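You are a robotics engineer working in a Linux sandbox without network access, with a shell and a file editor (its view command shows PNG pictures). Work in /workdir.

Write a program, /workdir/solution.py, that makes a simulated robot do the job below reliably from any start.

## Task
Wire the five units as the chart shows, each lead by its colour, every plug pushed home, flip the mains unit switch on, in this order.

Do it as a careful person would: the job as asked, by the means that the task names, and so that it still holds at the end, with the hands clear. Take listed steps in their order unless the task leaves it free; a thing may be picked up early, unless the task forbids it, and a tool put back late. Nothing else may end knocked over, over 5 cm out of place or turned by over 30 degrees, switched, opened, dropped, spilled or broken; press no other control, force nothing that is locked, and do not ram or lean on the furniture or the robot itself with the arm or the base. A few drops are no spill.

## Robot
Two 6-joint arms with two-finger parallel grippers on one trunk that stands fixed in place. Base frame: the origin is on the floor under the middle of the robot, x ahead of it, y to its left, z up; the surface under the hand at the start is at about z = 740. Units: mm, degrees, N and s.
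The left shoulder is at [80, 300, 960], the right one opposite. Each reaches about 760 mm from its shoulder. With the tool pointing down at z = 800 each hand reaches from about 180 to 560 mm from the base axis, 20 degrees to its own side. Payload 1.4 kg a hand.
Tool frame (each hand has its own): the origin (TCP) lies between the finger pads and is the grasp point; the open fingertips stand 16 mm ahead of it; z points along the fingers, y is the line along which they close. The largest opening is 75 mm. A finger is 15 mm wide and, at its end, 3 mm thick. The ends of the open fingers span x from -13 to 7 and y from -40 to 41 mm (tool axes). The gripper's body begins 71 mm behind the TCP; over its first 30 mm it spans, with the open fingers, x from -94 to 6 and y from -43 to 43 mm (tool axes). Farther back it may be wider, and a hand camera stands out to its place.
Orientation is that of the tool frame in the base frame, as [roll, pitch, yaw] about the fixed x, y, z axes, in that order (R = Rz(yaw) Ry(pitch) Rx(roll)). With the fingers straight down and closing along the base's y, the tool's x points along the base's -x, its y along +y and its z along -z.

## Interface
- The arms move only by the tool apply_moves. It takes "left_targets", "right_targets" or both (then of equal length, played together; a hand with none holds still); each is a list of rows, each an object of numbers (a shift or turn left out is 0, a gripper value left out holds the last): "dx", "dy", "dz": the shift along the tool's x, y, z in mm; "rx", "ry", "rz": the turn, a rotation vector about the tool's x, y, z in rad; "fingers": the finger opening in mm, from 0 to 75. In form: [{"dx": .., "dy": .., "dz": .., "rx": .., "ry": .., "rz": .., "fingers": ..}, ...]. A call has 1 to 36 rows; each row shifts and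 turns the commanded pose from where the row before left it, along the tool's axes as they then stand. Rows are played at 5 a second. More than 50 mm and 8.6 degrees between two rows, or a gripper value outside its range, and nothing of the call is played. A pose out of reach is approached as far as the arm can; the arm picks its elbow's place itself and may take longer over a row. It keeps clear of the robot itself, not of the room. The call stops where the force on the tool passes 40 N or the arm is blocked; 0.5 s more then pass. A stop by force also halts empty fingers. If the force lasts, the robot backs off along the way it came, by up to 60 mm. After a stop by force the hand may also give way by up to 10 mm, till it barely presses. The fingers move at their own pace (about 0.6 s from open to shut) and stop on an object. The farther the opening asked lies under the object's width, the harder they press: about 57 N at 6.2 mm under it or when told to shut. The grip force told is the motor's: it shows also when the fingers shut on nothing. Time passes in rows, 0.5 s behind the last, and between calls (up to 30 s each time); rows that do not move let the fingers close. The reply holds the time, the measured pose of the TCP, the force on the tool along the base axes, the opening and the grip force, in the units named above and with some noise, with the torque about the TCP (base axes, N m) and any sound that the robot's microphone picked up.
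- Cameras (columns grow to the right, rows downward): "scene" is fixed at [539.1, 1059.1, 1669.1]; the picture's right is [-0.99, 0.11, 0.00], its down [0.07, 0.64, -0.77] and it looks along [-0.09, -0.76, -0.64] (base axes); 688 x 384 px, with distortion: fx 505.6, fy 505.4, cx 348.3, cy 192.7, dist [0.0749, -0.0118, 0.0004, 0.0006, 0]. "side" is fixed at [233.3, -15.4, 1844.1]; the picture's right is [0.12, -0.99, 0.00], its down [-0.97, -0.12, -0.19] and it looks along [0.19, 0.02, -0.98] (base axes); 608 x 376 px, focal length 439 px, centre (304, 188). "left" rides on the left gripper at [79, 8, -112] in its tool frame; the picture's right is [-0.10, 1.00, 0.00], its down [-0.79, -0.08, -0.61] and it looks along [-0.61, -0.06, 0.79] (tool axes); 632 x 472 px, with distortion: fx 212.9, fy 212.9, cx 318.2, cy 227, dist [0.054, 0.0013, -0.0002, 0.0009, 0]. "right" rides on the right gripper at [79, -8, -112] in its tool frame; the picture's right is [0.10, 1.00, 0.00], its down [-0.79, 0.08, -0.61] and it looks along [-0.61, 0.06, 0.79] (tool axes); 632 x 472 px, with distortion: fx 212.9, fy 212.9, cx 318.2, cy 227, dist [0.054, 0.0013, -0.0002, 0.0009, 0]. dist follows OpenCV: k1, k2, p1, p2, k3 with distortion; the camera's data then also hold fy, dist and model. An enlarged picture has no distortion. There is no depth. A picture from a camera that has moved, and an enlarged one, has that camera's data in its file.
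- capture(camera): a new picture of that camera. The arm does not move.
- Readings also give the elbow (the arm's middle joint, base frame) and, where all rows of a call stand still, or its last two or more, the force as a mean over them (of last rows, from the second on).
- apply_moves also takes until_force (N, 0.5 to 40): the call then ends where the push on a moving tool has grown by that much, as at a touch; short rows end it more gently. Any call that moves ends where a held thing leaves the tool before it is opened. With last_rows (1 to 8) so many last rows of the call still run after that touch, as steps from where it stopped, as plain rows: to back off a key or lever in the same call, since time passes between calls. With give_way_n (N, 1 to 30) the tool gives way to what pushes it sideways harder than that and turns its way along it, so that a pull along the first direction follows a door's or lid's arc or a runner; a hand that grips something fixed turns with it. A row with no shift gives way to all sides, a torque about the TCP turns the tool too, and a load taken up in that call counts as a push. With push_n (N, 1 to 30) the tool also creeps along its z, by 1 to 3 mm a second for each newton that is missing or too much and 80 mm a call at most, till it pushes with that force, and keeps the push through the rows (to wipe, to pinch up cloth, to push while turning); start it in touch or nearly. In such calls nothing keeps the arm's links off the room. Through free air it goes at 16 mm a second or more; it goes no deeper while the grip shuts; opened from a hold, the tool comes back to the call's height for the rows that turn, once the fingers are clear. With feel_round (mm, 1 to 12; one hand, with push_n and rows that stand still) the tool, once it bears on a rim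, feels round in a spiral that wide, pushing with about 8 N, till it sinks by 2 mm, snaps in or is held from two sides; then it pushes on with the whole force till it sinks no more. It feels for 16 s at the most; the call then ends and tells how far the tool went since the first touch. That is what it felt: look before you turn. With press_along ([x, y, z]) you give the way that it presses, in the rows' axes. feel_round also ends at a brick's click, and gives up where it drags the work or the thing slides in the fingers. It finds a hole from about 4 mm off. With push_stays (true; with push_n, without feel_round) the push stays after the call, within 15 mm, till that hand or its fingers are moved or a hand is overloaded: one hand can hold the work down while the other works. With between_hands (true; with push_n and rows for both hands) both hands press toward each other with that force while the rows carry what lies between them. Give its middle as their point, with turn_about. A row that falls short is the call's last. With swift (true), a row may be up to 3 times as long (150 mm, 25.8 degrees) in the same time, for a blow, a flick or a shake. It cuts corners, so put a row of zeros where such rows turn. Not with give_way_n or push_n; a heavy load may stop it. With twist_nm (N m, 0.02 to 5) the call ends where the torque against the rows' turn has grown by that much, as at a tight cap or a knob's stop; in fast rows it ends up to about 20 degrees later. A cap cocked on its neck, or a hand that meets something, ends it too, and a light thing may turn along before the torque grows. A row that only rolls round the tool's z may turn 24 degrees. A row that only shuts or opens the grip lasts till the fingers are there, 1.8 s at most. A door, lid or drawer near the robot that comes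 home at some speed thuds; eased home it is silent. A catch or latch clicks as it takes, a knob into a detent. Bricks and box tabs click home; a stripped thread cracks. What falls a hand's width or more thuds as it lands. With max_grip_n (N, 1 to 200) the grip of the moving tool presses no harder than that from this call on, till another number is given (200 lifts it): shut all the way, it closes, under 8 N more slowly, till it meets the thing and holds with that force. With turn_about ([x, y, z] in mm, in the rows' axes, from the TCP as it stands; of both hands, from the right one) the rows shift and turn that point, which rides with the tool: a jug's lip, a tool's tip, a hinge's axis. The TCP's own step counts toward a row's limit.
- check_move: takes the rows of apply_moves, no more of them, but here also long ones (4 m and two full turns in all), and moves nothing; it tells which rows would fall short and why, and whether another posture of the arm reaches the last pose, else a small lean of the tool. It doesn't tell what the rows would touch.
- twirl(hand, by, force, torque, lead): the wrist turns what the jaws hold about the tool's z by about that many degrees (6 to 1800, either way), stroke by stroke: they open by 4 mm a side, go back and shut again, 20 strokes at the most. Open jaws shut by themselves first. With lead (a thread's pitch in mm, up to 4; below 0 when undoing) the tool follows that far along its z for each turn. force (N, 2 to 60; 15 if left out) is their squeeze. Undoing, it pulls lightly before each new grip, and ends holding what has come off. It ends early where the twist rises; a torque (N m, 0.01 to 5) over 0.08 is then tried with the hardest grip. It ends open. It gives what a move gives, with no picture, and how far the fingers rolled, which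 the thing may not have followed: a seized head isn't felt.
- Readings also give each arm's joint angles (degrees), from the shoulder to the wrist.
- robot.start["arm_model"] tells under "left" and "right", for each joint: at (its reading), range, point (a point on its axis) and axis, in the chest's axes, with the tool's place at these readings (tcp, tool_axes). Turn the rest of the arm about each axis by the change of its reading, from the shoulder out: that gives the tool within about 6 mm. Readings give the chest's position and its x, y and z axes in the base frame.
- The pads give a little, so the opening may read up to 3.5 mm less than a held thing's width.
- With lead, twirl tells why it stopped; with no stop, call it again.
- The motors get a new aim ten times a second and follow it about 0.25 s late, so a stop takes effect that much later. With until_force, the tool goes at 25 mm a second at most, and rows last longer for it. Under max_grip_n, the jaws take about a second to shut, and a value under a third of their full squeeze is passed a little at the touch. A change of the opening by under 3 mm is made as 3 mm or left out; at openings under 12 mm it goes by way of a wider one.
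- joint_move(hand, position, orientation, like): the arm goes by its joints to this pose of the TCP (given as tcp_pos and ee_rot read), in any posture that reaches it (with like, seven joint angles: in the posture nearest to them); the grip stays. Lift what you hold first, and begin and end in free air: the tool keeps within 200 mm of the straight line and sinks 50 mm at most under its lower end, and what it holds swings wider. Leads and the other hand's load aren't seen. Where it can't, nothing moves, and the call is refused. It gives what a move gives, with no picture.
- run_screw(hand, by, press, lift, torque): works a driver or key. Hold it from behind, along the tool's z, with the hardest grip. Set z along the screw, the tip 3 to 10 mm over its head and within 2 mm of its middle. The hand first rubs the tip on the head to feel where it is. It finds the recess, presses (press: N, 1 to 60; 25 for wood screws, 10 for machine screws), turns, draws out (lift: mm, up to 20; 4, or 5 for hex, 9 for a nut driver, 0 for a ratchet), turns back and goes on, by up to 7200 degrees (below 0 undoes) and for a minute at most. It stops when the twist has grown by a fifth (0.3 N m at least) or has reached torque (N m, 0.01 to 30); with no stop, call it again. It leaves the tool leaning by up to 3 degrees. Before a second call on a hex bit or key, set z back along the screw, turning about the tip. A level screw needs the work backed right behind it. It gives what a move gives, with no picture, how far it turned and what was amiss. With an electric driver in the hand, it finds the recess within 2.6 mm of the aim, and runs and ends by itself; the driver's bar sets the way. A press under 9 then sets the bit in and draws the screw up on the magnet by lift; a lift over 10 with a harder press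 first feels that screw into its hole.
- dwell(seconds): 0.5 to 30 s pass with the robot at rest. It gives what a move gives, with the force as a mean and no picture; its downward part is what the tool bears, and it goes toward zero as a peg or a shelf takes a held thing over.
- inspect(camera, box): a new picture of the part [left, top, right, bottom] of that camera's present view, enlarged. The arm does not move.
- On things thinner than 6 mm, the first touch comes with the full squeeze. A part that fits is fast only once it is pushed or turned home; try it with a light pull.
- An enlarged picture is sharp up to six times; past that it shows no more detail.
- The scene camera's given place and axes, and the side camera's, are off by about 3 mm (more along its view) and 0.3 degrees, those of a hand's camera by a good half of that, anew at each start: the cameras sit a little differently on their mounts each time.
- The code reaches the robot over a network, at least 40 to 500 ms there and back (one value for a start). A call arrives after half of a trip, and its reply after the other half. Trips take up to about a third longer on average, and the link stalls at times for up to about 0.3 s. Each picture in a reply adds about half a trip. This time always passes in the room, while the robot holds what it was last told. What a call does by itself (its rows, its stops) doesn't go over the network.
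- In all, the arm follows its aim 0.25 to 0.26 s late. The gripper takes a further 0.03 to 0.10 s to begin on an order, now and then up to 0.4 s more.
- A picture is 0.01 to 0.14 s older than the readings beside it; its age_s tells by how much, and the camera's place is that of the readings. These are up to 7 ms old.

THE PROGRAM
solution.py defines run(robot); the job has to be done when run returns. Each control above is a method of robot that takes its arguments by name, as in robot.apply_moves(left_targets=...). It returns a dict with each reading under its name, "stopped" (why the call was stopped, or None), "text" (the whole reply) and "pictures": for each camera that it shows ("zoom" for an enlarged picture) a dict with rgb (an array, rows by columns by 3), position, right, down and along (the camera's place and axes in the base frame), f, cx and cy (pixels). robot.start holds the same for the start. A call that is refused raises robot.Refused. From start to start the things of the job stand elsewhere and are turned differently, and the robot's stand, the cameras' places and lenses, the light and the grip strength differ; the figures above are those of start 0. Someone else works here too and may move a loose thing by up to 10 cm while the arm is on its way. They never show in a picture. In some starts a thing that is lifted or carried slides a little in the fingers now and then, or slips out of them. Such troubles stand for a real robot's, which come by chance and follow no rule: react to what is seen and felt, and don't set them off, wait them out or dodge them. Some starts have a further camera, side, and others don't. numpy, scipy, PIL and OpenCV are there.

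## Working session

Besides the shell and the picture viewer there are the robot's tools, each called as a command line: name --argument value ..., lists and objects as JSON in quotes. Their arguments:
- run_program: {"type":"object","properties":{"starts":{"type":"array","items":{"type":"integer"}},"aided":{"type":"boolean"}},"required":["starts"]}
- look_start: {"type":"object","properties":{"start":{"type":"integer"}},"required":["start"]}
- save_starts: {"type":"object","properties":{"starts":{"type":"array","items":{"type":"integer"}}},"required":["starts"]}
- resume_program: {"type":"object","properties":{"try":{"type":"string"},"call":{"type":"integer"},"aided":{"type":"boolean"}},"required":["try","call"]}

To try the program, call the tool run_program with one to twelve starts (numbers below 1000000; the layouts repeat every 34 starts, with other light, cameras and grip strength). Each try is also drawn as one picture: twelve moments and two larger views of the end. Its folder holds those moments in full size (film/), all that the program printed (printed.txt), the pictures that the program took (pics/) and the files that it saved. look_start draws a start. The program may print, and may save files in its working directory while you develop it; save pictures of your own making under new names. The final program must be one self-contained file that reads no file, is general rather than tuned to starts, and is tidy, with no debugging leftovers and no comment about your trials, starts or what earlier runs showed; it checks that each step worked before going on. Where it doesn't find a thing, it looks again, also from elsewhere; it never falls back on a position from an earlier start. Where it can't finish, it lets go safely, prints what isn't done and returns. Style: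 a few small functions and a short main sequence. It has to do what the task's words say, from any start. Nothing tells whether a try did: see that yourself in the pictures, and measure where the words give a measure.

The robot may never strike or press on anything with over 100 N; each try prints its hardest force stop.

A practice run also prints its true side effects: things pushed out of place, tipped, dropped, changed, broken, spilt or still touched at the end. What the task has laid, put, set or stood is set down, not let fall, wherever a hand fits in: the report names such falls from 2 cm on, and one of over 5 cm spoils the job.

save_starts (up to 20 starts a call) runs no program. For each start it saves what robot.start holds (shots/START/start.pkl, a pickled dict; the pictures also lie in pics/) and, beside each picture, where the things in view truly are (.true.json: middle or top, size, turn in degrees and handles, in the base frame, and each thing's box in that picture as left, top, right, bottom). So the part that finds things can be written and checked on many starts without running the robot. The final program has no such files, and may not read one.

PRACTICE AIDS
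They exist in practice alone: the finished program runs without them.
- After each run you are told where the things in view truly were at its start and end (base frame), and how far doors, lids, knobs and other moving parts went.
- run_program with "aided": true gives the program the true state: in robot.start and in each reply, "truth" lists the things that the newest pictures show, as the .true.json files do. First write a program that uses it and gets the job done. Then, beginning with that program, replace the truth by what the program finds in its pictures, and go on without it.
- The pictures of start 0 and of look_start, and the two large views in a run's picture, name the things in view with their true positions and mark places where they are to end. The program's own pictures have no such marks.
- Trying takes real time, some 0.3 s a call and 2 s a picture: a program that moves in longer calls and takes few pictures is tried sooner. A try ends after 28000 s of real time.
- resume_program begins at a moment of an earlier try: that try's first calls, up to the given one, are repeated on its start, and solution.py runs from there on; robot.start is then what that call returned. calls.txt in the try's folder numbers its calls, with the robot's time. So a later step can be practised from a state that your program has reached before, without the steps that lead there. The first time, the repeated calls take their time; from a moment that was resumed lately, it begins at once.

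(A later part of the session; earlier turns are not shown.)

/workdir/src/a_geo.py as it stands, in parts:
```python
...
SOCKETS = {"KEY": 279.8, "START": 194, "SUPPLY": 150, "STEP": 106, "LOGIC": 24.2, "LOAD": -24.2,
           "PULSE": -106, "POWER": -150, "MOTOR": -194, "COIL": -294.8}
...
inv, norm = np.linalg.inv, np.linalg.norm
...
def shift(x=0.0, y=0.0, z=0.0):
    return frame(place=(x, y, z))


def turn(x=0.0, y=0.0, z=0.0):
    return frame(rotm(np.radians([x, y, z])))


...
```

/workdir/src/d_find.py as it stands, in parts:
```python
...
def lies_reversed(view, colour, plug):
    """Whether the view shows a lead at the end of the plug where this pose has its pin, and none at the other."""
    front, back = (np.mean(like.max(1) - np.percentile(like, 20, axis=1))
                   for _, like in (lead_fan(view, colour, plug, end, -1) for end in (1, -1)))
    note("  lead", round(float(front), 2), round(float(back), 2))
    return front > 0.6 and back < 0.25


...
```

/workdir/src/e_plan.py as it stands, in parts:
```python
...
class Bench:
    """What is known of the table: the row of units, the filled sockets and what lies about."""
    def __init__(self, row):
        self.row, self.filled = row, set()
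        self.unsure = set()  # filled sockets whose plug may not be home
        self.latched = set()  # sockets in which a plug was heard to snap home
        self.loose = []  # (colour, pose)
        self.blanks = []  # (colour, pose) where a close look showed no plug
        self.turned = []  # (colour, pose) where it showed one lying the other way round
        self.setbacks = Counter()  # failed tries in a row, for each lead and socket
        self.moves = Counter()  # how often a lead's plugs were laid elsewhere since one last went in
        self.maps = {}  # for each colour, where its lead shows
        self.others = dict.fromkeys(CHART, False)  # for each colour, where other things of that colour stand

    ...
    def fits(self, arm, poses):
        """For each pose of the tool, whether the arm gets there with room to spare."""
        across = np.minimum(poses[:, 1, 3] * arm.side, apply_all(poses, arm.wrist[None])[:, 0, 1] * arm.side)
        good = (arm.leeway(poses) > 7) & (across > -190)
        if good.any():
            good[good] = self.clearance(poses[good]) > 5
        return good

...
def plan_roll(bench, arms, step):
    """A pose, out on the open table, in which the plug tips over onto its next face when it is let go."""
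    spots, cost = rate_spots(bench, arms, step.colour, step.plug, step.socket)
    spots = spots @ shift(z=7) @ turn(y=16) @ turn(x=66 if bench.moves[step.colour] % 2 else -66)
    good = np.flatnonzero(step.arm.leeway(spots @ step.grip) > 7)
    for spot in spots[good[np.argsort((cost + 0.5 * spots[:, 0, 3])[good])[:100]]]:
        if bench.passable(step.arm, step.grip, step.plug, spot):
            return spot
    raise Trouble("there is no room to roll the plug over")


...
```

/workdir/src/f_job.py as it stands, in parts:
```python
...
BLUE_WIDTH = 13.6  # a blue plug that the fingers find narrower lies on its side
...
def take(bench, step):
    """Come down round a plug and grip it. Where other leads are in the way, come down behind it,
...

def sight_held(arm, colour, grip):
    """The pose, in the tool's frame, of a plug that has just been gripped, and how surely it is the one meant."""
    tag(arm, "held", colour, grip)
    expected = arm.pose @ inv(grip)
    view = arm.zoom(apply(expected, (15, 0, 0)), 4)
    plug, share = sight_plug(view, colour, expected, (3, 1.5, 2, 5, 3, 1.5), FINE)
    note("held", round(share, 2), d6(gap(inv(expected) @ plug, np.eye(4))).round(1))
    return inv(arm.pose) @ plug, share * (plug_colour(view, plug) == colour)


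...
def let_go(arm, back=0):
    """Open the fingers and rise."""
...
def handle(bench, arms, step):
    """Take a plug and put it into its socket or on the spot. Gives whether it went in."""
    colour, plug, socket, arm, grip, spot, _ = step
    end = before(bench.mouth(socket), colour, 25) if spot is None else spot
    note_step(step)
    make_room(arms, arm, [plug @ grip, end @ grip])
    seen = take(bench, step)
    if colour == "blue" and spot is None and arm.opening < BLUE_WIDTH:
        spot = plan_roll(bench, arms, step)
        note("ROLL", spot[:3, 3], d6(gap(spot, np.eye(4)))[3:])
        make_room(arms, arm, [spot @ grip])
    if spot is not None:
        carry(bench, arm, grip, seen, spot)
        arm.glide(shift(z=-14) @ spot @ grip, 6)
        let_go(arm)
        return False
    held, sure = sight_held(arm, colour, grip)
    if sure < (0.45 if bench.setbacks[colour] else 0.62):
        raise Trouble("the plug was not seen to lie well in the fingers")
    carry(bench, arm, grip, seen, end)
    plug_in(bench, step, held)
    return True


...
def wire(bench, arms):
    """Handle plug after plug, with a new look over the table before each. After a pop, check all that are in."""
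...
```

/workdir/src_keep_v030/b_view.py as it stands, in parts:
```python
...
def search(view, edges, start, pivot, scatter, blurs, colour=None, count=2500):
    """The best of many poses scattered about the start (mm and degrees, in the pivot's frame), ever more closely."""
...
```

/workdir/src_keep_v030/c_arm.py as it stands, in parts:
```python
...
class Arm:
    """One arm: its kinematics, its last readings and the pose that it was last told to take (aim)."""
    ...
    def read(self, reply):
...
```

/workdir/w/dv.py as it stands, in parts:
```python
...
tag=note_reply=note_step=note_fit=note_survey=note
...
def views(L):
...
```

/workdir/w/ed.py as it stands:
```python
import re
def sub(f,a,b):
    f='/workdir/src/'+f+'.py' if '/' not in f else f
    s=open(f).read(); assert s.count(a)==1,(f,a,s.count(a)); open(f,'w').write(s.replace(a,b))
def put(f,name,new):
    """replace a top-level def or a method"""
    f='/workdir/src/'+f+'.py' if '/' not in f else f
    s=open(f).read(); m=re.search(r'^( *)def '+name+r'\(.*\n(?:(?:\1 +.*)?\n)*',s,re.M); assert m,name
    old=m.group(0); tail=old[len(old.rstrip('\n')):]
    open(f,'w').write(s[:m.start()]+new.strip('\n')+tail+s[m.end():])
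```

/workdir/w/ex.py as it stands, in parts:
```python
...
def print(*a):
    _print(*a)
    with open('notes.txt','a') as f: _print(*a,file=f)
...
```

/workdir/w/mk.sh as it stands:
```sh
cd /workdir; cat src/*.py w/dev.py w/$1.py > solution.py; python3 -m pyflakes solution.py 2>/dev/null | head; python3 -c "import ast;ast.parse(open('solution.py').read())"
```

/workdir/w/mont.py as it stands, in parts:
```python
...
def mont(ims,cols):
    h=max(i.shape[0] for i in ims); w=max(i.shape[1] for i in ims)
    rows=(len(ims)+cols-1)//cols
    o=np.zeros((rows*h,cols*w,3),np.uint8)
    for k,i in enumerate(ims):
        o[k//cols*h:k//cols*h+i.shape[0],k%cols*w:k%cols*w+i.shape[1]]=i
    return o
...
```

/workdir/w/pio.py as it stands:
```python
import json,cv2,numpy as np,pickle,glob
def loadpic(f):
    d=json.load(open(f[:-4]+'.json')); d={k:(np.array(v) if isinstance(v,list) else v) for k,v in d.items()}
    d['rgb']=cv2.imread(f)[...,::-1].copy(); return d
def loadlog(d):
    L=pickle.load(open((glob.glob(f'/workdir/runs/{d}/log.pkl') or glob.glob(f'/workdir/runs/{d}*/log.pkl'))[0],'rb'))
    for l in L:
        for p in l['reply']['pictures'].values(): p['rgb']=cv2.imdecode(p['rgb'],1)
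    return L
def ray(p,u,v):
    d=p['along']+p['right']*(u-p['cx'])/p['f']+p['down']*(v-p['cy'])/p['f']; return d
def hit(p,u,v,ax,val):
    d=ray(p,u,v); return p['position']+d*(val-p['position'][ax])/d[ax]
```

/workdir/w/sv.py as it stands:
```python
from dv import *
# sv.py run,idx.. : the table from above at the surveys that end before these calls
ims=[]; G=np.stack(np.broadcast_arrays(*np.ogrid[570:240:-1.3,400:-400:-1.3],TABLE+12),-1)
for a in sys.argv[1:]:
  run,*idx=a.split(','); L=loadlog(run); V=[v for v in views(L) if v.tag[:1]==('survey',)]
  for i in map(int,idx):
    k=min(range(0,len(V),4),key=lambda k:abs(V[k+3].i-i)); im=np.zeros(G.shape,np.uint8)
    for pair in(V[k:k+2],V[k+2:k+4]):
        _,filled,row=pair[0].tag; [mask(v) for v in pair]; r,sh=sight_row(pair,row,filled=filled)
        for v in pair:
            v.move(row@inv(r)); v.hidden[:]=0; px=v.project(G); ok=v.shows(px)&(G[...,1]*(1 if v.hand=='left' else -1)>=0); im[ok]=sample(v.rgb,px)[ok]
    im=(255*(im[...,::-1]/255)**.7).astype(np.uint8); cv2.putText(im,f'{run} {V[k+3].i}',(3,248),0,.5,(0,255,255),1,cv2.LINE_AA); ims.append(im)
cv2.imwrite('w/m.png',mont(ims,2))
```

```bash
cd /workdir && python3 - <<'EOF'
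import sys; sys.path.insert(0,'/workdir/w')
from dv import *
for run in ('034_start116','024_start11','025_start11','028_start107'):
    L=loadlog(run); o=[]; ims=[]
    for i,l in enumerate(L):
        if l['call']=='inspect' and l['tag'][:2]==('hover','blue') and L[i-2]['call']!='inspect':
            p=l['tag'][2]; T=[t for t in l['reply'].get('truth') or [] if t['name']=='blue plug']
            if T:
                t=min(T,key=lambda t:norm(np.array(t['centre'])-p[:3,3])); o.append((i,t['foot_top_z'][1]-t['foot_top_z'][0],t['tilt']))
    print(run,o)
EOF
cat w/hv.py; sed -n 200,260p src/b_view.py
```

```text
034_start116 [(28, 18.0, 87), (73, 21.0, 83), (123, 14.0, 90), (162, 14.0, 90), (218, 46.0, 46), (240, 17.0, 90), (264, 20.0, 90), (285, 19.0, 90), (309, 19.0, 90), (330, 19.0, 90), (354, 18.0, 90), (375, 21.0, 93), (399, 18.0, 90), (421, 22.0, 94)]
024_start11 [(11, 15.0, 90), (35, 15.0, 90), (60, 17.0, 90), (84, 17.0, 90)]
025_start11 [(11, 15.0, 90), (42, 15.0, 90), (68, 24.0, 80), (93, 31.0, 70), (118, 21.0, 87)]
028_start107 [(355, 14.0, 90), (378, 15.0, 90), (402, 14.0, 90), (423, 14.0, 90), (458, 14.0, 89), (483, 14.0, 90)]
from dv import *
# hv.py run,first,last ... : close views
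ims=[]
for arg in sys.argv[1:]:
    run,a,b=arg.split(','); L=loadlog(run); a,b=int(a),int(b)
    ims+=[cv2.resize(draw(v,[],text='%s %d %s'%(run[-3:],v.i,' '.join(map(str,v.tag[:2]))[:14])),(336,251)) for v in views(L) if v.call=='inspect' and v.tag and v.tag[0]!='survey' and a<=v.i<=b]
print(len(ims)); cv2.imwrite('w/m.png',mont(ims[:20],5))


def plug_ring(colour, x, inset=0.0):
    """The corners of a plug's cross-section: a rounded square for the blue one, else an octagon."""
    if colour == "blue":
        angle = np.radians(np.arange(16) * 30 - np.arange(16) // 4 * 30)
        middles = np.repeat([(1, 1), (-1, 1), (-1, -1), (1, -1)], 4, 0) * (5.3, 4.8)
        ring = middles + np.c_[np.cos(angle), np.sin(angle)] * (2.2 - inset)
    else:
        angle = np.radians(np.arange(8) * 45 + 22.5)
        ring = np.c_[np.cos(angle), np.sin(angle)] * (RADIUS - inset) / np.cos(np.pi / 8)
    return np.c_[np.full(len(ring), x), ring]


def plug_shape(colour):
    """A function that gives a plug's edges as seen from an eye, and how far each is trusted."""
    bevel = 2.2 if colour == "blue" else 1.0
    points = np.concatenate([plug_ring(colour, end * (SHOULDER - bevel * back), bevel * inset)
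                             for back, inset in ((0, 1), (0.3, 0.3), (1, 0)) for end in (1, -1)])

    def shape(eye):
        sight = -eye / norm(eye)
        flat = (points - eye) / ((points - eye) @ sight)[:, None] @ np.linalg.svd(sight[None])[2][1:].T
        hull = points[cv2.convexHull((flat * 1e3).astype(np.float32), returnPoints=False).ravel()]
        parts = [(pieces(a, b, 1.5 + 0.08 * abs(a - b)[0]), min(1.0, norm(a - b) / 1.5))
                 for a, b in zip(hull, np.roll(hull, 1, 0)) if norm(a - b) > 0.7]
        ring = plug_ring(colour, np.sign(eye[0]) * (SHOULDER - 0.8 * bevel))
        before = np.roll(ring, 1, 0)
        facing = np.cross(ring - before, (1, 0, 0)) @ eye > norm(ring - before, axis=1) * (RADIUS + 0.1 * norm(eye))
        for k in np.flatnonzero(facing & (norm(ring - before, axis=1) > 3)):
            if abs(sight[0]) > 0.4:
                parts.append((pieces(ring[k], before[k], 1.5, 0.5), 0.7))
            if facing[k - 1] and colour != "blue":
                parts.append((pieces(before[k], before[k] * (-1, 1, 1), 6, 1), 0.5))
        edges = np.concatenate([part for part, _ in parts])
        trust = np.concatenate([np.full(len(part), trust) for part, trust in parts])
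        path = edges.mean(1) - sight * np.linspace(0, 45, 23)[:, None, None]
        back, aside = -SHOULDER - path[..., 0], norm(path[..., 1:], axis=-1)
        covered = ((back > 0) & (back < BOOT + 6) & (aside < np.maximum(4.6 - 0.14 * back, 3))
                   | (path[..., 0] > SHOULDER) & (path[..., 0] < SHOULDER + PIN[colour]) & (aside < 4)).any(0)
        return edges[~covered], trust[~covered]
    return shape


def hand_parts(opening):
    """Convex parts that enclose the fingers and the gripper's body, in the tool's frame."""
    parts = [corners((-94, 8), (-48, 48), (-66, -100))]
    for side in (1, -1):
        for outline in ([(7, 3.5, 17), (-7, 3.5, 17), (7, 10, -6), (-27, 10, -6)],
                        [(7, 10, -6), (-27, 10, -6), (7, 31, -52), (-75, 31, -52), (7, 31, -70)]):
            parts.append(np.array([(x, side * (opening / 2 + y * outer), z)
                                   for x, y, z in outline for outer in (0, 1)]))
    return parts
```

```bash
cd /workdir && cat > w/hb.py <<'EOF'
from dv import *
# hb.py run..: last close view before each grip on a blue plug
ims=[]
for run in sys.argv[1:]:
    L=loadlog(run)
    for v in views(L):
        if v.tag[:2]==('hover','blue') and L[v.i+1]['tag'][:1]==('take',):
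            w=[l['reply'][v.hand+'_width'] for l in L[v.i+1:v.i+6] if l['tag'][:1]==('take',) and v.hand+'_width' in l['reply']]
            im=cv2.resize(v.rgb[::-1,::-1,::-1],(266,200),interpolation=cv2.INTER_AREA); im=(255*(im/255)**.6).astype(np.uint8)
            cv2.putText(im,f'{run[:3]} {v.i} w{min(w):.1f}',(3,194),0,.45,(0,255,255),1,cv2.LINE_AA); ims.append(im)
cv2.imwrite('w/m.png',mont(ims[:24],6))
EOF
python3 w/hb.py 034_start116 025_start11 024_start11
```

```text
(no output)
```

View /workdir/w/m.png

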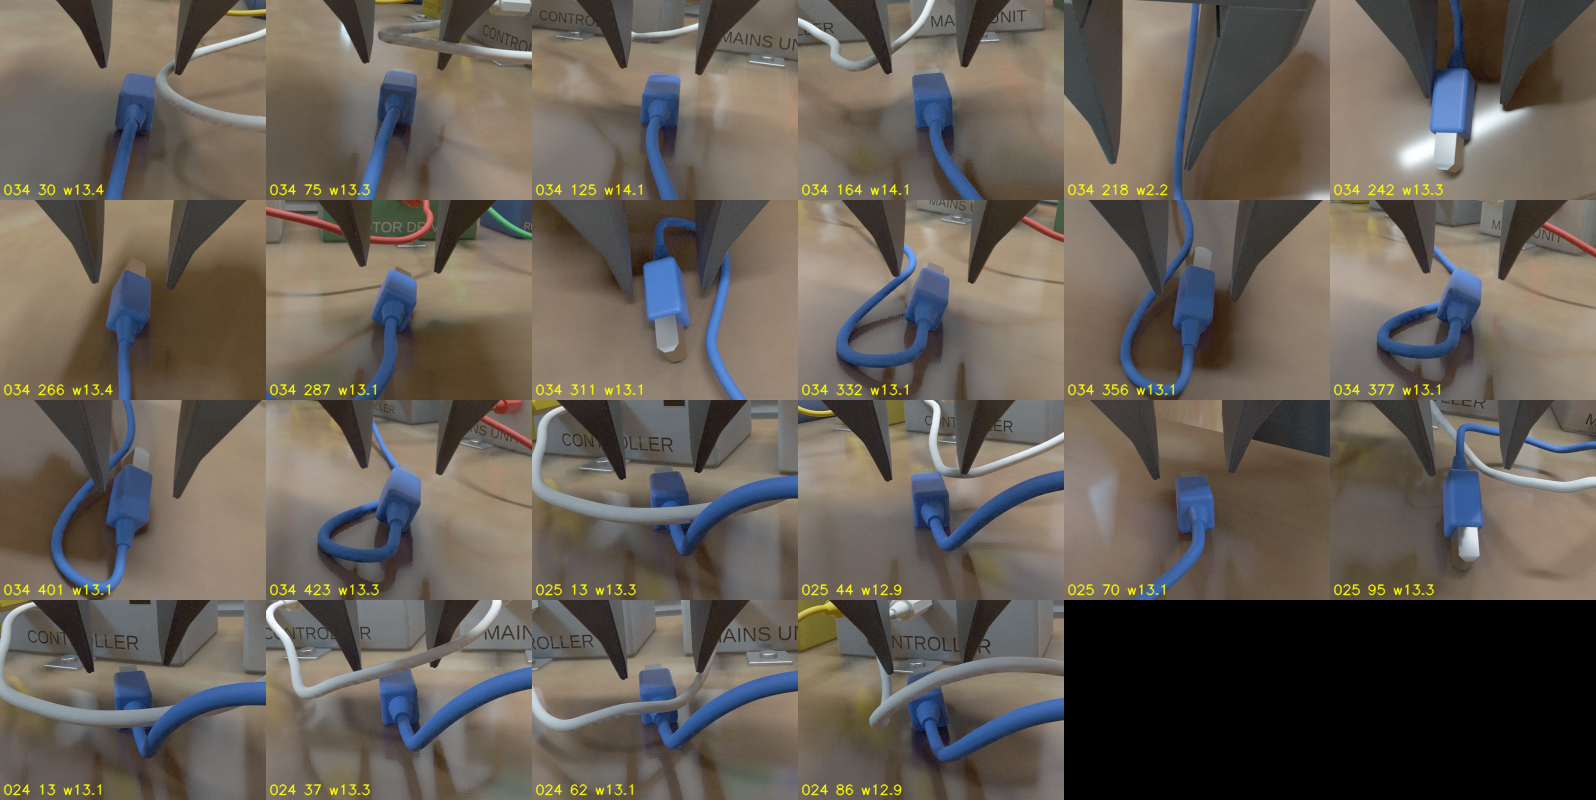

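```bash
cd /workdir && cat > w/p4.py <<'EOF'
import sys; sys.path.insert(0,'/workdir/w')
from ed import *
sub('f_job','''def sight_held(arm, colour, grip):''','''def on_side(step):
    """Whether the hand holds a plug that is to go in by the wrong pair of faces."""
    return step.colour == "blue" and step.spot is None and step.arm.opening < BLUE_WIDTH


def take_upright(bench, step):
    """Take a plug. If its lead has twisted it over, lean to either side to get its other faces between the fingers."""
    seen = take(bench, step)
    for lean in (33, -33):
        grip = shift(z=7) @ turn(x=lean) @ step.grip
        if on_side(step) and bench.fits(step.arm, np.array([shift(z=z) @ step.plug @ grip for z in (0, 110)])).all():
            let_go(step.arm)
            seen = take(bench, step._replace(grip=grip))
    return seen


def sight_held(arm, colour, grip):''')
sub('f_job','''    seen = take(bench, step)
    if colour == "blue" and spot is None and arm.opening < BLUE_WIDTH:
''','''    seen = take_upright(bench, step)
    if on_side(step):
''')
sub('e_plan','turn(x=66 if bench.moves[step.colour] % 2 else -66)','turn(x=next(bench.rolls))')
sub('e_plan','''        self.maps = {}''','''        self.rolls = itertools.cycle((-66, 66))  # how a plug that lies on its side is rolled over next
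        self.maps = {}''')
EOF
python3 w/p4.py; cat > w/e712.py <<'EOF'
exec(open('/workdir/w/ej.py').read())
def main(robot):
    global LIMIT
    class F: start=pickle.load(open('/workdir/shots/116/start.pkl','rb'))
    arms=[Arm(F,h) for h in('left','right')]
    for arm in arms:
        arm.robot=robot; arm.read(robot.start); arm.aim=arm.pose
    bench=Bench(shift(527.2,-59.76,740)@turn(z=-.667)); bench.filled=set(SOCKETS)-{'PULSE'}; bench.latched=set(bench.filled)
    LIMIT=6
    try: wire(bench,arms)
    except Trouble as t: print(t)
EOF
sh w/mk.sh e712
```

```text
(no output)
```

resume_program --try "034_start116" --call 712 --aided true

```text
start 116: the program ran to its end; ended at 1231 s after 57 calls; force stops 1, the hardest at 40 N; side effects: none; picture: runs/035_start116/film.png
truly, at the start (base frame, mm): yellow lead middle [468.0, 50.0, 744.0]; yellow plug middle [465.0, 164.0, 747.0], turned 2.0 degrees; yellow plug middle [472.0, -63.0, 747.0], turned -178.0 degrees; green lead middle [469.0, -316.0, 744.0]; green plug middle [452.0, -185.0, 747.0], turned 17.0 degrees; green plug middle [492.0, -446.0, 747.0], turned -174.0 degrees; white lead middle [368.0, 84.0, 743.0]; white plug middle [349.0, 217.0, 747.0], turned 8.0 degrees; white plug middle [387.0, -50.0, 747.0], turned -172.0 degrees; red lead middle [435.0, -345.0, 743.0]; red plug middle [388.0, -218.0, 747.0], turned 20.0 degrees; red plug middle [482.0, -471.0, 747.0], turned -160.0 degrees; blue lead middle [310.0, -132.0, 743.0]; blue plug middle [276.0, 42.0, 747.0], turned 11.0 degrees; blue plug middle [343.0, -308.0, 747.0], turned -169.0 degrees; mains unit switch middle [573.0, -51.0, 828.0], slid to 0.0 (shut 0.0, open 18.0)
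truly, at the end (base frame, mm): yellow lead middle [456.0, 166.0, 776.0]; yellow plug middle [517.0, 220.0, 780.0], turned -90.0 degrees; yellow plug middle [517.0, 134.0, 780.0], turned -90.0 degrees; green lead middle [453.0, -303.0, 770.0]; green plug middle [525.0, -254.0, 780.0], turned -90.0 degrees; green plug middle [525.0, -355.0, 780.0], turned -90.0 degrees; white lead middle [472.0, 23.0, 788.0]; white plug middle [514.0, 90.0, 781.0], turned -89.0 degrees; white plug middle [513.0, -36.0, 780.0], turned -90.0 degrees; red lead middle [447.0, -144.0, 775.0]; red plug middle [515.0, -84.0, 780.0], turned -90.0 degrees; red plug middle [515.0, -210.0, 780.0], turned -161.0 degrees; blue lead middle [447.0, -66.0, 790.0]; blue plug middle [516.0, 46.0, 780.0], turned -90.0 degrees; blue plug middle [516.0, -166.0, 780.0], turned -91.0 degrees; mains unit switch middle [573.0, -51.0, 828.0], slid to 0.0 (shut 0.0, open 18.0)
truly, parts that move: mains unit switch slides from 0 (shut) to 18 (open) mm: 0 at the start, 0 to 0 on the way, 0 at the end
real 106
```

```bash
cd /workdir && cp w/final.py solution.py; R=$(ls runs | tail -1); grep -vE "feel|push|costs|  lead" runs/$R/notes.txt | sed 's/ ~[ygwr]([^)]*)//g' | cut -c1-170
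```

```text
6 t1128 survey  b(384,-162|-20 1.59) ~b(394,-44|70 0.88)
6 t1128 == blue [ 384. -162.] -20 PULSE right [  0. -40.   0.] 
9 t1136 hover 0.83 [  3.1 -11.1  -4.7  20.5 -12.    1.1]
11 t1140 hover 0.86 [  1.8   1.2   0.2  19.2 -11.1  -0.7]
12 t1144 take 0 [-4.6 -1.3  0.9 -1.5  0.2  0.2]
13 t1145 width 13.1
19 t1153 hover 0.94 [  6.3  -6.8  -9.2  17.4 -10.9   1. ]
21 t1158 hover 0.96 [ 6.9  1.   0.7 20.9 -5.3  2.7]
23 t1163 take 0 [ 0.3  1.1  0.3  0.5 -1.7 -0.2]
24 t1164 width 13.4
30 t1173 hover 0.74 [ 1.  -7.6  5.5 20.5 -3.   3.9]
32 t1179 hover 0.82 [ 2.4  0.7 -2.  20.8 -2.1 -0.2]
34 t1186 take 0 [-2.4 -2.7 -3.9 -1.9 -0.   1.1]
35 t1187 width 13.8
36 t1187 held 0.67 [ 3.9  0.1 -5.5 -0.4  2.   0.5]
42 t1196 fit 0.86 0.73 tip [-32.3   2.8   4.2  -0.2  -2.9  -0.6] dheld [ 0.1 -0.7  0.4  0.5  0.1 -0.3] [([472.0, -162.0, 783.0], -91.0, 92)]
45 t1202 fit 0.8 0.78 tip [-4.3 -1.3 -1.6  0.6  0.8  0.6] dheld [-0.1 -0.1  0.   0.3  0.1 -0.1] [([499.0, -166.0, 779.0], -90.0, 89)]
54 t1228 HOME
real 106
```

```bash
cd /workdir && python3 - <<'EOF'
import glob,re,collections,pickle
W=collections.Counter()
for f in glob.glob('runs/0[12]*/notes.txt'):
    c=None
    for l in open(f):
        m=re.search(r'== (\w+)',l)
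        if m: c=m.group(1); lead='LEAD' in l
        m=re.search(r'width ([\d.]+)',l)
        if m and c=='blue' and not lead and 11<float(m.group(1))<17: W[m.group(1)]+=1
        if 'HOME' in l or 'regrip' in l: c=None
print(sorted(W.items()))
L=pickle.load(open('runs/025_start11/log.pkl','rb')); print(len(open('runs/025_start11/calls.txt').readlines())-len(L)+1)
P=pickle.load(open('w/state.pkl','rb')); print(P['filled'],P['row'][:3,3])
EOF
tail -12 w/er.py; ls runs | grep start11$; head -3 runs/025_start11/notes.txt | cut -c1-200
```

```text
[('12.9', 5), ('13.1', 10), ('13.2', 1), ('13.3', 10), ('13.5', 1), ('13.9', 14), ('14.0', 30), ('14.1', 34), ('14.2', 35), ('14.3', 30), ('14.4', 4), ('14.5', 2)]
464
{'SUPPLY', 'START', 'COIL', 'PULSE', 'KEY', 'LOGIC', 'LOAD', 'POWER', 'MOTOR'} [521.82155573  35.31595718 740.        ]
    note("==",s.colour,s.plug[:2,3],round(heading(s.plug)),s.socket,s.arm.hand,d6(gap(s.grip@inv(frame(DOWN)),np.eye(4)))[3:],"" if s.spot is None else (s.spot[:2,3],round(heading(s.spot)),'LEAD'*int(by_lead(s.grip))+' TUG'*s.tug))

def main(robot):
    global LIMIT
    P=pickle.load(open('/workdir/w/state.pkl','rb'))
    class F: start=P['start']
    arms=[Arm(F,h) for h in('left','right')]
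    for arm in arms: arm.robot=robot; arm.read(robot.start); arm.aim=P['aims'][arm.hand]
    bench=Bench(P['row']); bench.filled=set(P['filled']); bench.latched=set(P['filled'])
    LIMIT=5
    try: wire(bench,arms)
    except Trouble as t: print(t)
012_start11
022_start11
023_start11
024_start11
025_start11
026_start11
7 t817 survey  ~y(450,278|-110 1.08) ~w(232,210|90 1.20) ~r(490,28|10 0.48) b(464,120|30 1.39 !-2,-3,0|-25) ~b(382,-18|140 0.89)
7 t817 costs [('b', 'STEP', -236)]
7 t817 == blue [464. 120.] 30 STEP left [  0. -40.   0.] 
```

```bash
cd /workdir && sed -i 's/LIMIT=5/LIMIT=14/' w/er.py && sh w/mk.sh er
```

```text
(no output)
```

resume_program --try "022_start11" --call 464 --aided true

```text
start 11: the program ran to its end; ended at 1203 s after 278 calls; force stops 0; side effects: none; picture: runs/036_start11/film.png
truly, at the start (base frame, mm): yellow lead middle [389.0, 161.0, 749.0]; yellow plug middle [338.0, 264.0, 747.0], turned -153.0 degrees; yellow plug middle [430.0, 55.0, 747.0], turned 21.0 degrees; green lead middle [467.0, -180.0, 744.0]; green plug middle [484.0, -51.0, 747.0], turned -8.0 degrees; green plug middle [450.0, -310.0, 747.0], turned 172.0 degrees; white lead middle [407.0, 232.0, 743.0]; white plug middle [440.0, 362.0, 747.0], turned -13.0 degrees; white plug middle [378.0, 101.0, 747.0], turned 171.0 degrees; red lead middle [278.0, -67.0, 743.0]; red plug middle [298.0, 66.0, 747.0], turned -9.0 degrees; red plug middle [258.0, -200.0, 747.0], turned 171.0 degrees; blue lead middle [322.0, 3.0, 743.0]; blue plug middle [312.0, 181.0, 747.0], turned 3.0 degrees; blue plug middle [332.0, -175.0, 747.0], turned -177.0 degrees; mains unit switch middle [573.0, 49.0, 828.0], slid to 0.0 (shut 0.0, open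 18.0)
truly, at the end (base frame, mm): yellow lead middle [453.0, 280.0, 781.0]; yellow plug middle [516.0, 320.0, 780.0], turned 90.0 degrees; yellow plug middle [517.0, 234.0, 780.0], turned 90.0 degrees; green lead middle [453.0, -193.0, 773.0]; green plug middle [525.0, -154.0, 780.0], turned -90.0 degrees; green plug middle [525.0, -255.0, 780.0], turned -90.0 degrees; white lead middle [445.0, 120.0, 774.0]; white plug middle [514.0, 189.0, 780.0], turned -88.0 degrees; white plug middle [514.0, 65.0, 780.0], turned -92.0 degrees; red lead middle [449.0, -34.0, 769.0]; red plug middle [510.0, 15.0, 780.0], turned -88.0 degrees; red plug middle [514.0, -109.0, 780.0], turned -92.0 degrees; blue lead middle [388.0, -7.0, 767.0]; blue plug middle [368.0, 71.0, 747.0], turned 68.0 degrees; blue plug middle [516.0, -66.0, 780.0], turned -89.0 degrees; mains unit switch middle [573.0, 49.0, 828.0], slid to 0.0 (shut 0.0, open 18.0)
truly, parts that move: mains unit switch slides from 0 (shut) to 18 (open) mm: 0 at the start, 0 to 0 on the way, 0 at the end
blue lead: the plug lies the other way round
blue lead: the plug lies the other way round
blue lead: the plug lies the other way round
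blue lead: the plug lies the other way round
blue lead: the plug lies the other way round
blue lead: the plug lies the other way round
blue lead: the plug lies the other way round
blue lead: the plug lies the other way round
blue lead: the plug lies the other way round
no plug is home in STEP, and the switch is left off
real 352
```

```bash
cd /workdir && cp w/final.py solution.py; R=$(ls runs | tail -1); grep -vE "feel|push|costs|  lead|hover|take" runs/$R/notes.txt | sed 's/ ~[ygwr]([^)]*)//g' | cut -c1-150
```

```text
7 t817 survey  b(464,120|30 1.38 !-2,-3,0|-25) ~b(382,-18|140 0.89)
7 t817 == blue [464. 120.] 30 STEP left [  0. -40.   0.] 
15 t835 width 13.3
26 t859 width 12.8
26 t859 ROLL [288.7  61.3 754. ] [-57.25  36.07 -26.1 ]
30 t865 SNAG [-46.  -7. -15.]
48 t886 survey  b(288,48|10 1.42 !-7,8,-2|-178) ~b(308,4|-20 0.84)
48 t886 == blue [288.  48.] 10 STEP left [0. 0. 0.] (array([378.7,  61.3]), 0, '')
56 t905 width 13.9
70 t921 survey  b(352,64|-30 1.56 !-9,-3,0|178) ~b(364,24|70 0.87)
70 t921 == blue [352.  64.] -30 STEP left [  0. -40.   0.] 
blue lead: the plug lies the other way round
86 t939 survey  b(352,64|150 1.55) ~b(364,24|70 0.87)
86 t939 == blue [352.  64.] 150 STEP right [  0. -20.   0.] (array([348.7, 101.3]), 0, '')
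blue lead: the plug lies the other way round
102 t960 survey  b(352,64|-27 1.55 !-9,-3,0|-179) ~b(364,24|70 0.88)
102 t960 == blue [352.  64.] -27 STEP left [  0. -20.   0.] (array([378.7,  61.3]), 0, '')
110 t976 width 14.1
124 t991 survey  b(380,66|-40 1.55 !-6,-4,0|172) ~b(386,28|60 0.95)
124 t991 == blue [380.  66.] -40 STEP left [  0. -40.   0.] 
blue lead: the plug lies the other way round
140 t1010 survey  b(380,66|146 1.54) ~b(384,26|60 0.91)
140 t1010 == blue [380.  66.] 146 STEP left [  0.     0.   180.01] (array([408.7, 141.3]), 40, '')
149 t1032 width 0.0
blue lead: the plug lies the other way round
165 t1049 survey  b(350,82|-20 1.53 !-9,-2,0|-180) ~b(368,46|80 0.87)
165 t1049 == blue [350.  82.] -20 STEP right [  0. -40.   0.] (array([378.7, 141.3]), 0, '')
blue lead: the plug lies the other way round
181 t1068 survey  b(350,82|160 1.54) ~b(368,44|80 0.83)
181 t1068 == blue [371.36  80.71] -10 STEP right [  0. -20.   0.] (array([408.7 ,  40.71]), 0, 'LEAD TUG')
185 t1076   aside 12.6
187 t1082 width 5.3
201 t1099 survey  b(358,58|-30 1.56 !-10,-1,0|-179) ~b(370,18|70 0.87)
201 t1099 == blue [358.  58.] -30 STEP left [  0. -40.   0.] 
blue lead: the plug lies the other way round
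217 t1117 survey  b(358,58|148 1.55 !-10,-1,0|-1) ~b(372,18|70 0.88)
217 t1117 == blue [358.  58.] 148 STEP right [  0. -20.   0.] (array([348.7,  98. ]), 0, '')
blue lead: the plug lies the other way round
233 t1138 survey  b(358,58|-31 1.56 !-10,-1,0|-180) ~b(372,18|70 0.85)
233 t1138 == blue [358.  58.] -31 STEP left [  0. -40.   0.] (array([378.7,  61.3]), 0, '')
blue lead: the plug lies the other way round
249 t1157 survey  b(358,58|148 1.56 !-10,-1,0|-1) ~b(370,16|70 0.88)
249 t1157 == blue [371.47  57.64] -20 STEP right [ -0.   -21.94 178.67] (array([378.7,  61.3]), -20, 'LEAD TUG')
253 t1166   aside 14.8
256 t1176 width 2.0
269 t1189 survey  b(360,66|-30 1.50 !-9,-4,0|172) ~b(374,28|70 0.90)
269 t1189 == blue [360.  66.] -30 STEP left [  0. -40.   0.] 
blue lead: the plug lies the other way round
no plug is home in STEP, and the switch is left off
real 352
```

```bash
cd /workdir && grep -E "  lead|hover" runs/036_start11/notes.txt | sed -n 8,30p | cut -c1-70 | tr '\n' ';'; python3 w/hv.py 036_start11,20,60 036_start11,70,76 036_start11,86,92 036_start11,104,110 036_start11,124,130 036_start11,140,148 036_start11,201,207; cp w/m.png w/m1.png; python3 w/sv.py 036_start11,48,70,124,201
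```

```text
52 t893   lead 0.0 0.75;54 t899 hover 0.77 [-7.7 -2.8  2.5 -0.5 -0.6  0.5];74 t929 hover 0.93 [ 6.9  1.6  5.9 -1.5 -1.1 -0. ];74 t929   lead 0.87 0.2;90 t947 hover 0.65 [ 2.7 11.5  7.7  2.6  4.1  2.6];90 t947   lead 1.0 0.0;106 t968 hover 0.92 [ 5.1  2.   6.6 -1.2  0.9 -2.3];106 t968   lead 0.72 0.25;108 t972 hover 0.97 [-0.3  0.1  0.2 -1.5  1.  -0.3];128 t999 hover 0.88 [ 3.2  2.5  6.5 -1.4 -0.9  5.7];128 t999   lead 0.96 0.24;144 t1018 hover 0.9 [ 2.1  3.9  6.8 -2.5  0.   1. ];144 t1018   lead 0.48 0.0;146 t1022 hover 0.91 [ 0.1  0.6  0.1 -1.4  2.4 -0.2];153 t1038 hover 0.91 [-24.   17.9   7.1  -1.9   1.7  12.7];153 t1038   lead 1.0 0.0;169 t1057 hover 0.83 [0.8 6.4 7.2 0.4 0.  0.2];169 t1057   lead 0.91 0.02;185 t1076 hover 0.86 [-19.7   8.2   7.6  -0.7   0.3 -10. ];205 t1106 hover 0.94 [ 8.7 -0.6  5.8 -1.8 -1.1 -2.5];205 t1106   lead 0.88 0.21;221 t1125 hover 0.69 [ 6.6  8.6 10.   2.8  3.1  1.9];221 t1125   lead 1.0 0.0;12
```

View /workdir/w/m1.png

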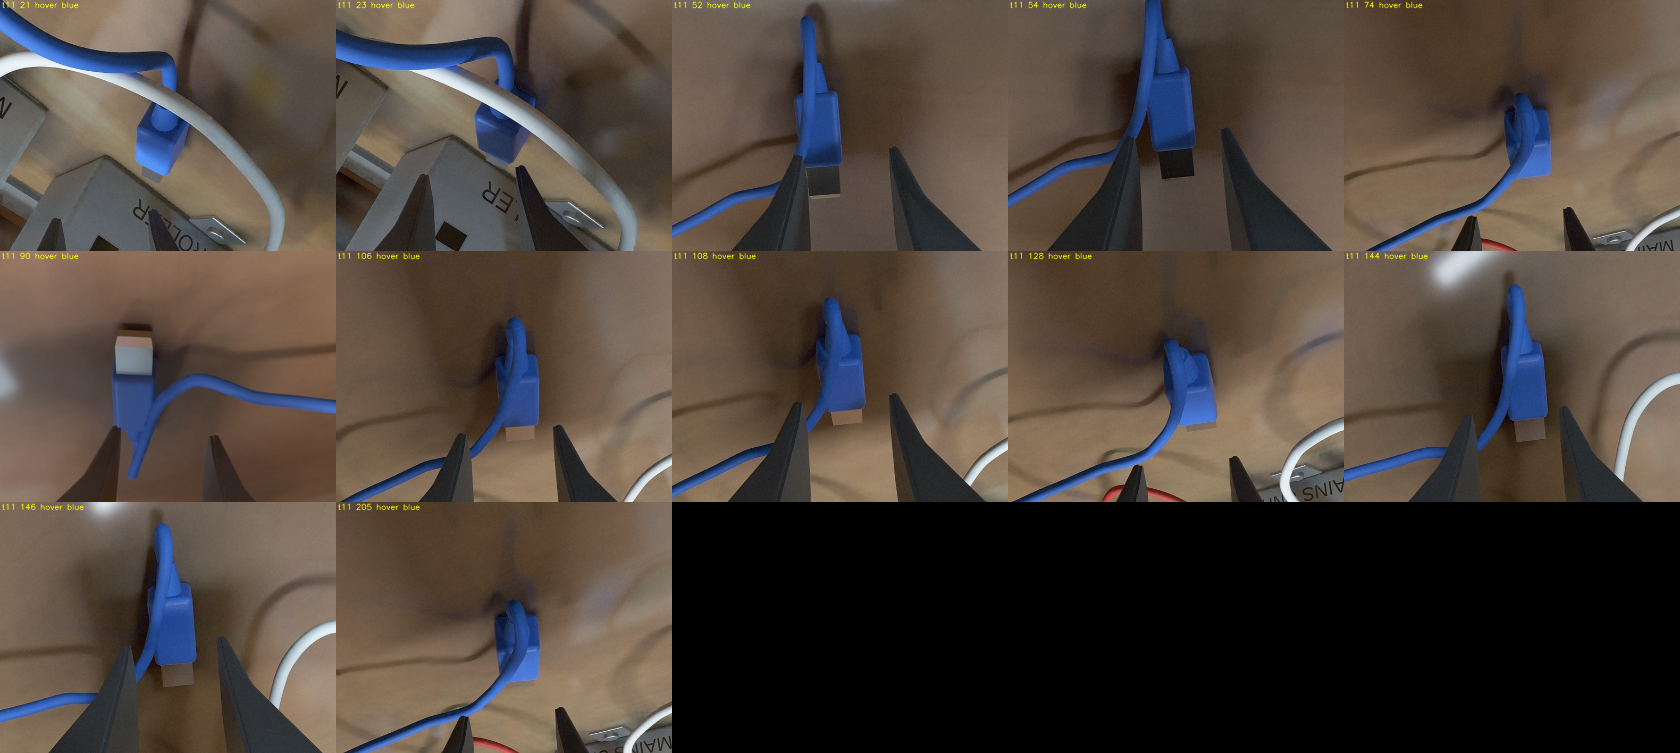

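```bash
cd /workdir && for f in runs/0[12]*/notes.txt; do grep -h -B1 "other way round" $f | grep "  lead" | awk -v f=$(basename $(dirname $f)) '{printf "%s:%s/%s ", f, $4, $5}'; done; echo; cat runs/0[12]*/notes.txt | grep "  lead" | awk '$4>0.6{printf "%s/%s ", $4,$5}'; echo; cat runs/0[12]*/notes.txt | grep -c "  lead"
```

```text
019_start16:-1.0/0.07 019_start16:1.0/1.0 019_start16:-1.0/0.0 019_start16:-1.0/0.0 019_start16:-1.0/0.0 019_start17:-1.0/0.02 019_start17:-1.0/0.03 019_start17:-1.0/0.0 019_start17:-1.0/0.0 019_start17:1.0/1.0 019_start17:-1.0/0.0 019_start17:-1.0/0.0 020_start17:0.8/0.0 020_start17:0.86/0.0 020_start17:0.83/0.0 020_start26:1.0/0.0 022_start26:1.0/0.0 
1.0/0.0 1.0/0.13 1.0/1.0 1.0/0.59 1.0/0.0 1.0/0.04 1.0/1.0 0.8/0.0 0.86/0.0 0.83/0.0 0.87/0.9 1.0/1.0 0.9/0.47 1.0/0.0 0.93/1.0 0.62/0.99 1.0/0.0 0.82/0.87 1.0/1.0 0.8/1.0 0.85/1.0 0.74/0.96 0.65/1.0 0.64/1.0 
710
```

```bash
cd /workdir && python3 - <<'EOF'
import sys; sys.path.insert(0,'/workdir/w')
from ed import *
sub('d_find','back < 0.25','back < 0.1')
EOF
sh w/mk.sh er
```

```text
(no output)
```

resume_program --try "022_start11" --call 464 --aided true

```text
start 11: the program ran to its end; ended at 1116 s after 169 calls; force stops 0; side effects: none; picture: runs/037_start11/film.png
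truly, at the start (base frame, mm): yellow lead middle [389.0, 161.0, 749.0]; yellow plug middle [338.0, 264.0, 747.0], turned -153.0 degrees; yellow plug middle [430.0, 55.0, 747.0], turned 21.0 degrees; green lead middle [467.0, -180.0, 744.0]; green plug middle [484.0, -51.0, 747.0], turned -8.0 degrees; green plug middle [450.0, -310.0, 747.0], turned 172.0 degrees; white lead middle [407.0, 232.0, 743.0]; white plug middle [440.0, 362.0, 747.0], turned -13.0 degrees; white plug middle [378.0, 101.0, 747.0], turned 171.0 degrees; red lead middle [278.0, -67.0, 743.0]; red plug middle [298.0, 66.0, 747.0], turned -9.0 degrees; red plug middle [258.0, -200.0, 747.0], turned 171.0 degrees; blue lead middle [322.0, 3.0, 743.0]; blue plug middle [312.0, 181.0, 747.0], turned 3.0 degrees; blue plug middle [332.0, -175.0, 747.0], turned -177.0 degrees; mains unit switch middle [573.0, 49.0, 828.0], slid to 0.0 (shut 0.0, open 18.0)
truly, at the end (base frame, mm): yellow lead middle [453.0, 280.0, 781.0]; yellow plug middle [516.0, 320.0, 780.0], turned 90.0 degrees; yellow plug middle [517.0, 234.0, 780.0], turned 90.0 degrees; green lead middle [453.0, -193.0, 773.0]; green plug middle [525.0, -154.0, 780.0], turned -90.0 degrees; green plug middle [525.0, -255.0, 780.0], turned -90.0 degrees; white lead middle [445.0, 117.0, 777.0]; white plug middle [514.0, 189.0, 780.0], turned -88.0 degrees; white plug middle [514.0, 64.0, 780.0], turned -91.0 degrees; red lead middle [448.0, -33.0, 771.0]; red plug middle [510.0, 15.0, 781.0], turned -88.0 degrees; red plug middle [514.0, -109.0, 780.0], turned -92.0 degrees; blue lead middle [476.0, 53.0, 785.0]; blue plug middle [516.0, 146.0, 780.0], turned 89.0 degrees; blue plug middle [516.0, -65.0, 780.0], turned -92.0 degrees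; mains unit switch middle [573.0, 49.0, 828.0], slid to 0.0 (shut 0.0, open 18.0)
truly, parts that move: mains unit switch slides from 0 (shut) to 18 (open) mm: 0 at the start, 0 to 0 on the way, 0 at the end
real 405
```

```bash
cd /workdir && cp w/final.py solution.py; R=$(ls runs | tail -1); grep -vE "feel|push|costs|  lead|hover|take" runs/$R/notes.txt | sed 's/ ~[ygwr]([^)]*)//g' | cut -c1-150
```

```text
7 t817 survey  b(464,120|30 1.39 !-2,-3,0|-25) ~b(382,-18|140 0.88)
7 t817 == blue [464. 120.] 30 STEP left [  0. -40.   0.] 
15 t836 width 13.3
26 t861 width 0.0
36 t887 width 13.4
37 t889 ROLL [288.7  61.3 754. ] [-57.25  36.07 -26.1 ]
41 t895 SNAG [-72. -19. -20.]
59 t916 survey  b(286,40|20 1.27 !-6,-3,-2|-177) ~b(344,-58|160 0.89)
59 t916 == blue [286.  40.] 20 STEP left [0. 0. 0.] (array([348.7,  80. ]), 0, '')
67 t936 width 13.8
81 t952 survey  b(320,74|-10 1.34 !-12,-4,0|177)
81 t952 == blue [320.  74.] -10 STEP right [  0.     0.   180.01] (array([378.7, 114. ]), -20, '')
89 t974 width 14.1
103 t989 survey  b(374,106|-30 1.43 !-7,-5,0|171) ~b(386,70|70 0.85)
103 t989 == blue [374. 106.] -30 STEP left [  0. -40.   0.] 
110 t1005 width 15.0
111 t1005 held 0.76 [-3.2  1.2 -2.7  0.4 -8.8 -0. ]
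117 t1014 fit 0.51 0.87 tip [-31.8  -3.6  -7.3   1.2   1.4   0.3] dheld [ 0.2 -0.3 -0.2 -0.1  1.2 -0.2] [([476.0, 142.0, 772.0], 91.0, 78)]
120 t1019 fit 0.62 0.86 tip [-5.2 -1.6 -0.4 -1.9  2.3 -0.7] dheld [ 0.4 -0.1 -0.4 -1.9  1.  -0. ] [([502.0, 144.0, 779.0], 90.0, 80)]
123 t1029 MISS
128 t1034 fit 0.64 0.85 tip [-10.6   0.4  -3.9   1.1  -1.    0.4] dheld [-0.2 -0.1  0.1  2.3  0.1 -0.2] [([497.0, 146.0, 775.0], 91.0, 82)]
131 t1040 slid 0.6739014980156867 0.8445037472473761
131 t1040 fit 0.84 0.77 tip [ 1.  -1.1  3.1  0.4 -0.2 -0.1] dheld [ 4.3  0.2  1.2 -0.1 -1.4  0.5] [([504.0, 145.0, 781.0], 90.0, 81)]
149 t1083 NO SNAP
156 t1091 seated STEP 0.94 [-2.5 -0.1  0.1 -0.1 -0.3  0.8]
159 t1100 regrip [ 2.8  0.   4.9  0.1 -0.4  0.2] 14.1
160 t1100 held 0.81 [-3.6  0.4 -5.2 -0.5  0.4 -0.7]
162 t1100 fit 0.8 0.83 tip [ 9.7 -1.3  0.3  0.3 -1.2 -0.7] dheld [-0.3 -0.   0.1  0.6  0.2 -0. ] [([513.0, 146.0, 780.0], 90.0, 90)]
real 405
```

```bash
cd /workdir && sh w/mk.sh ej
```

```text
(no output)
```

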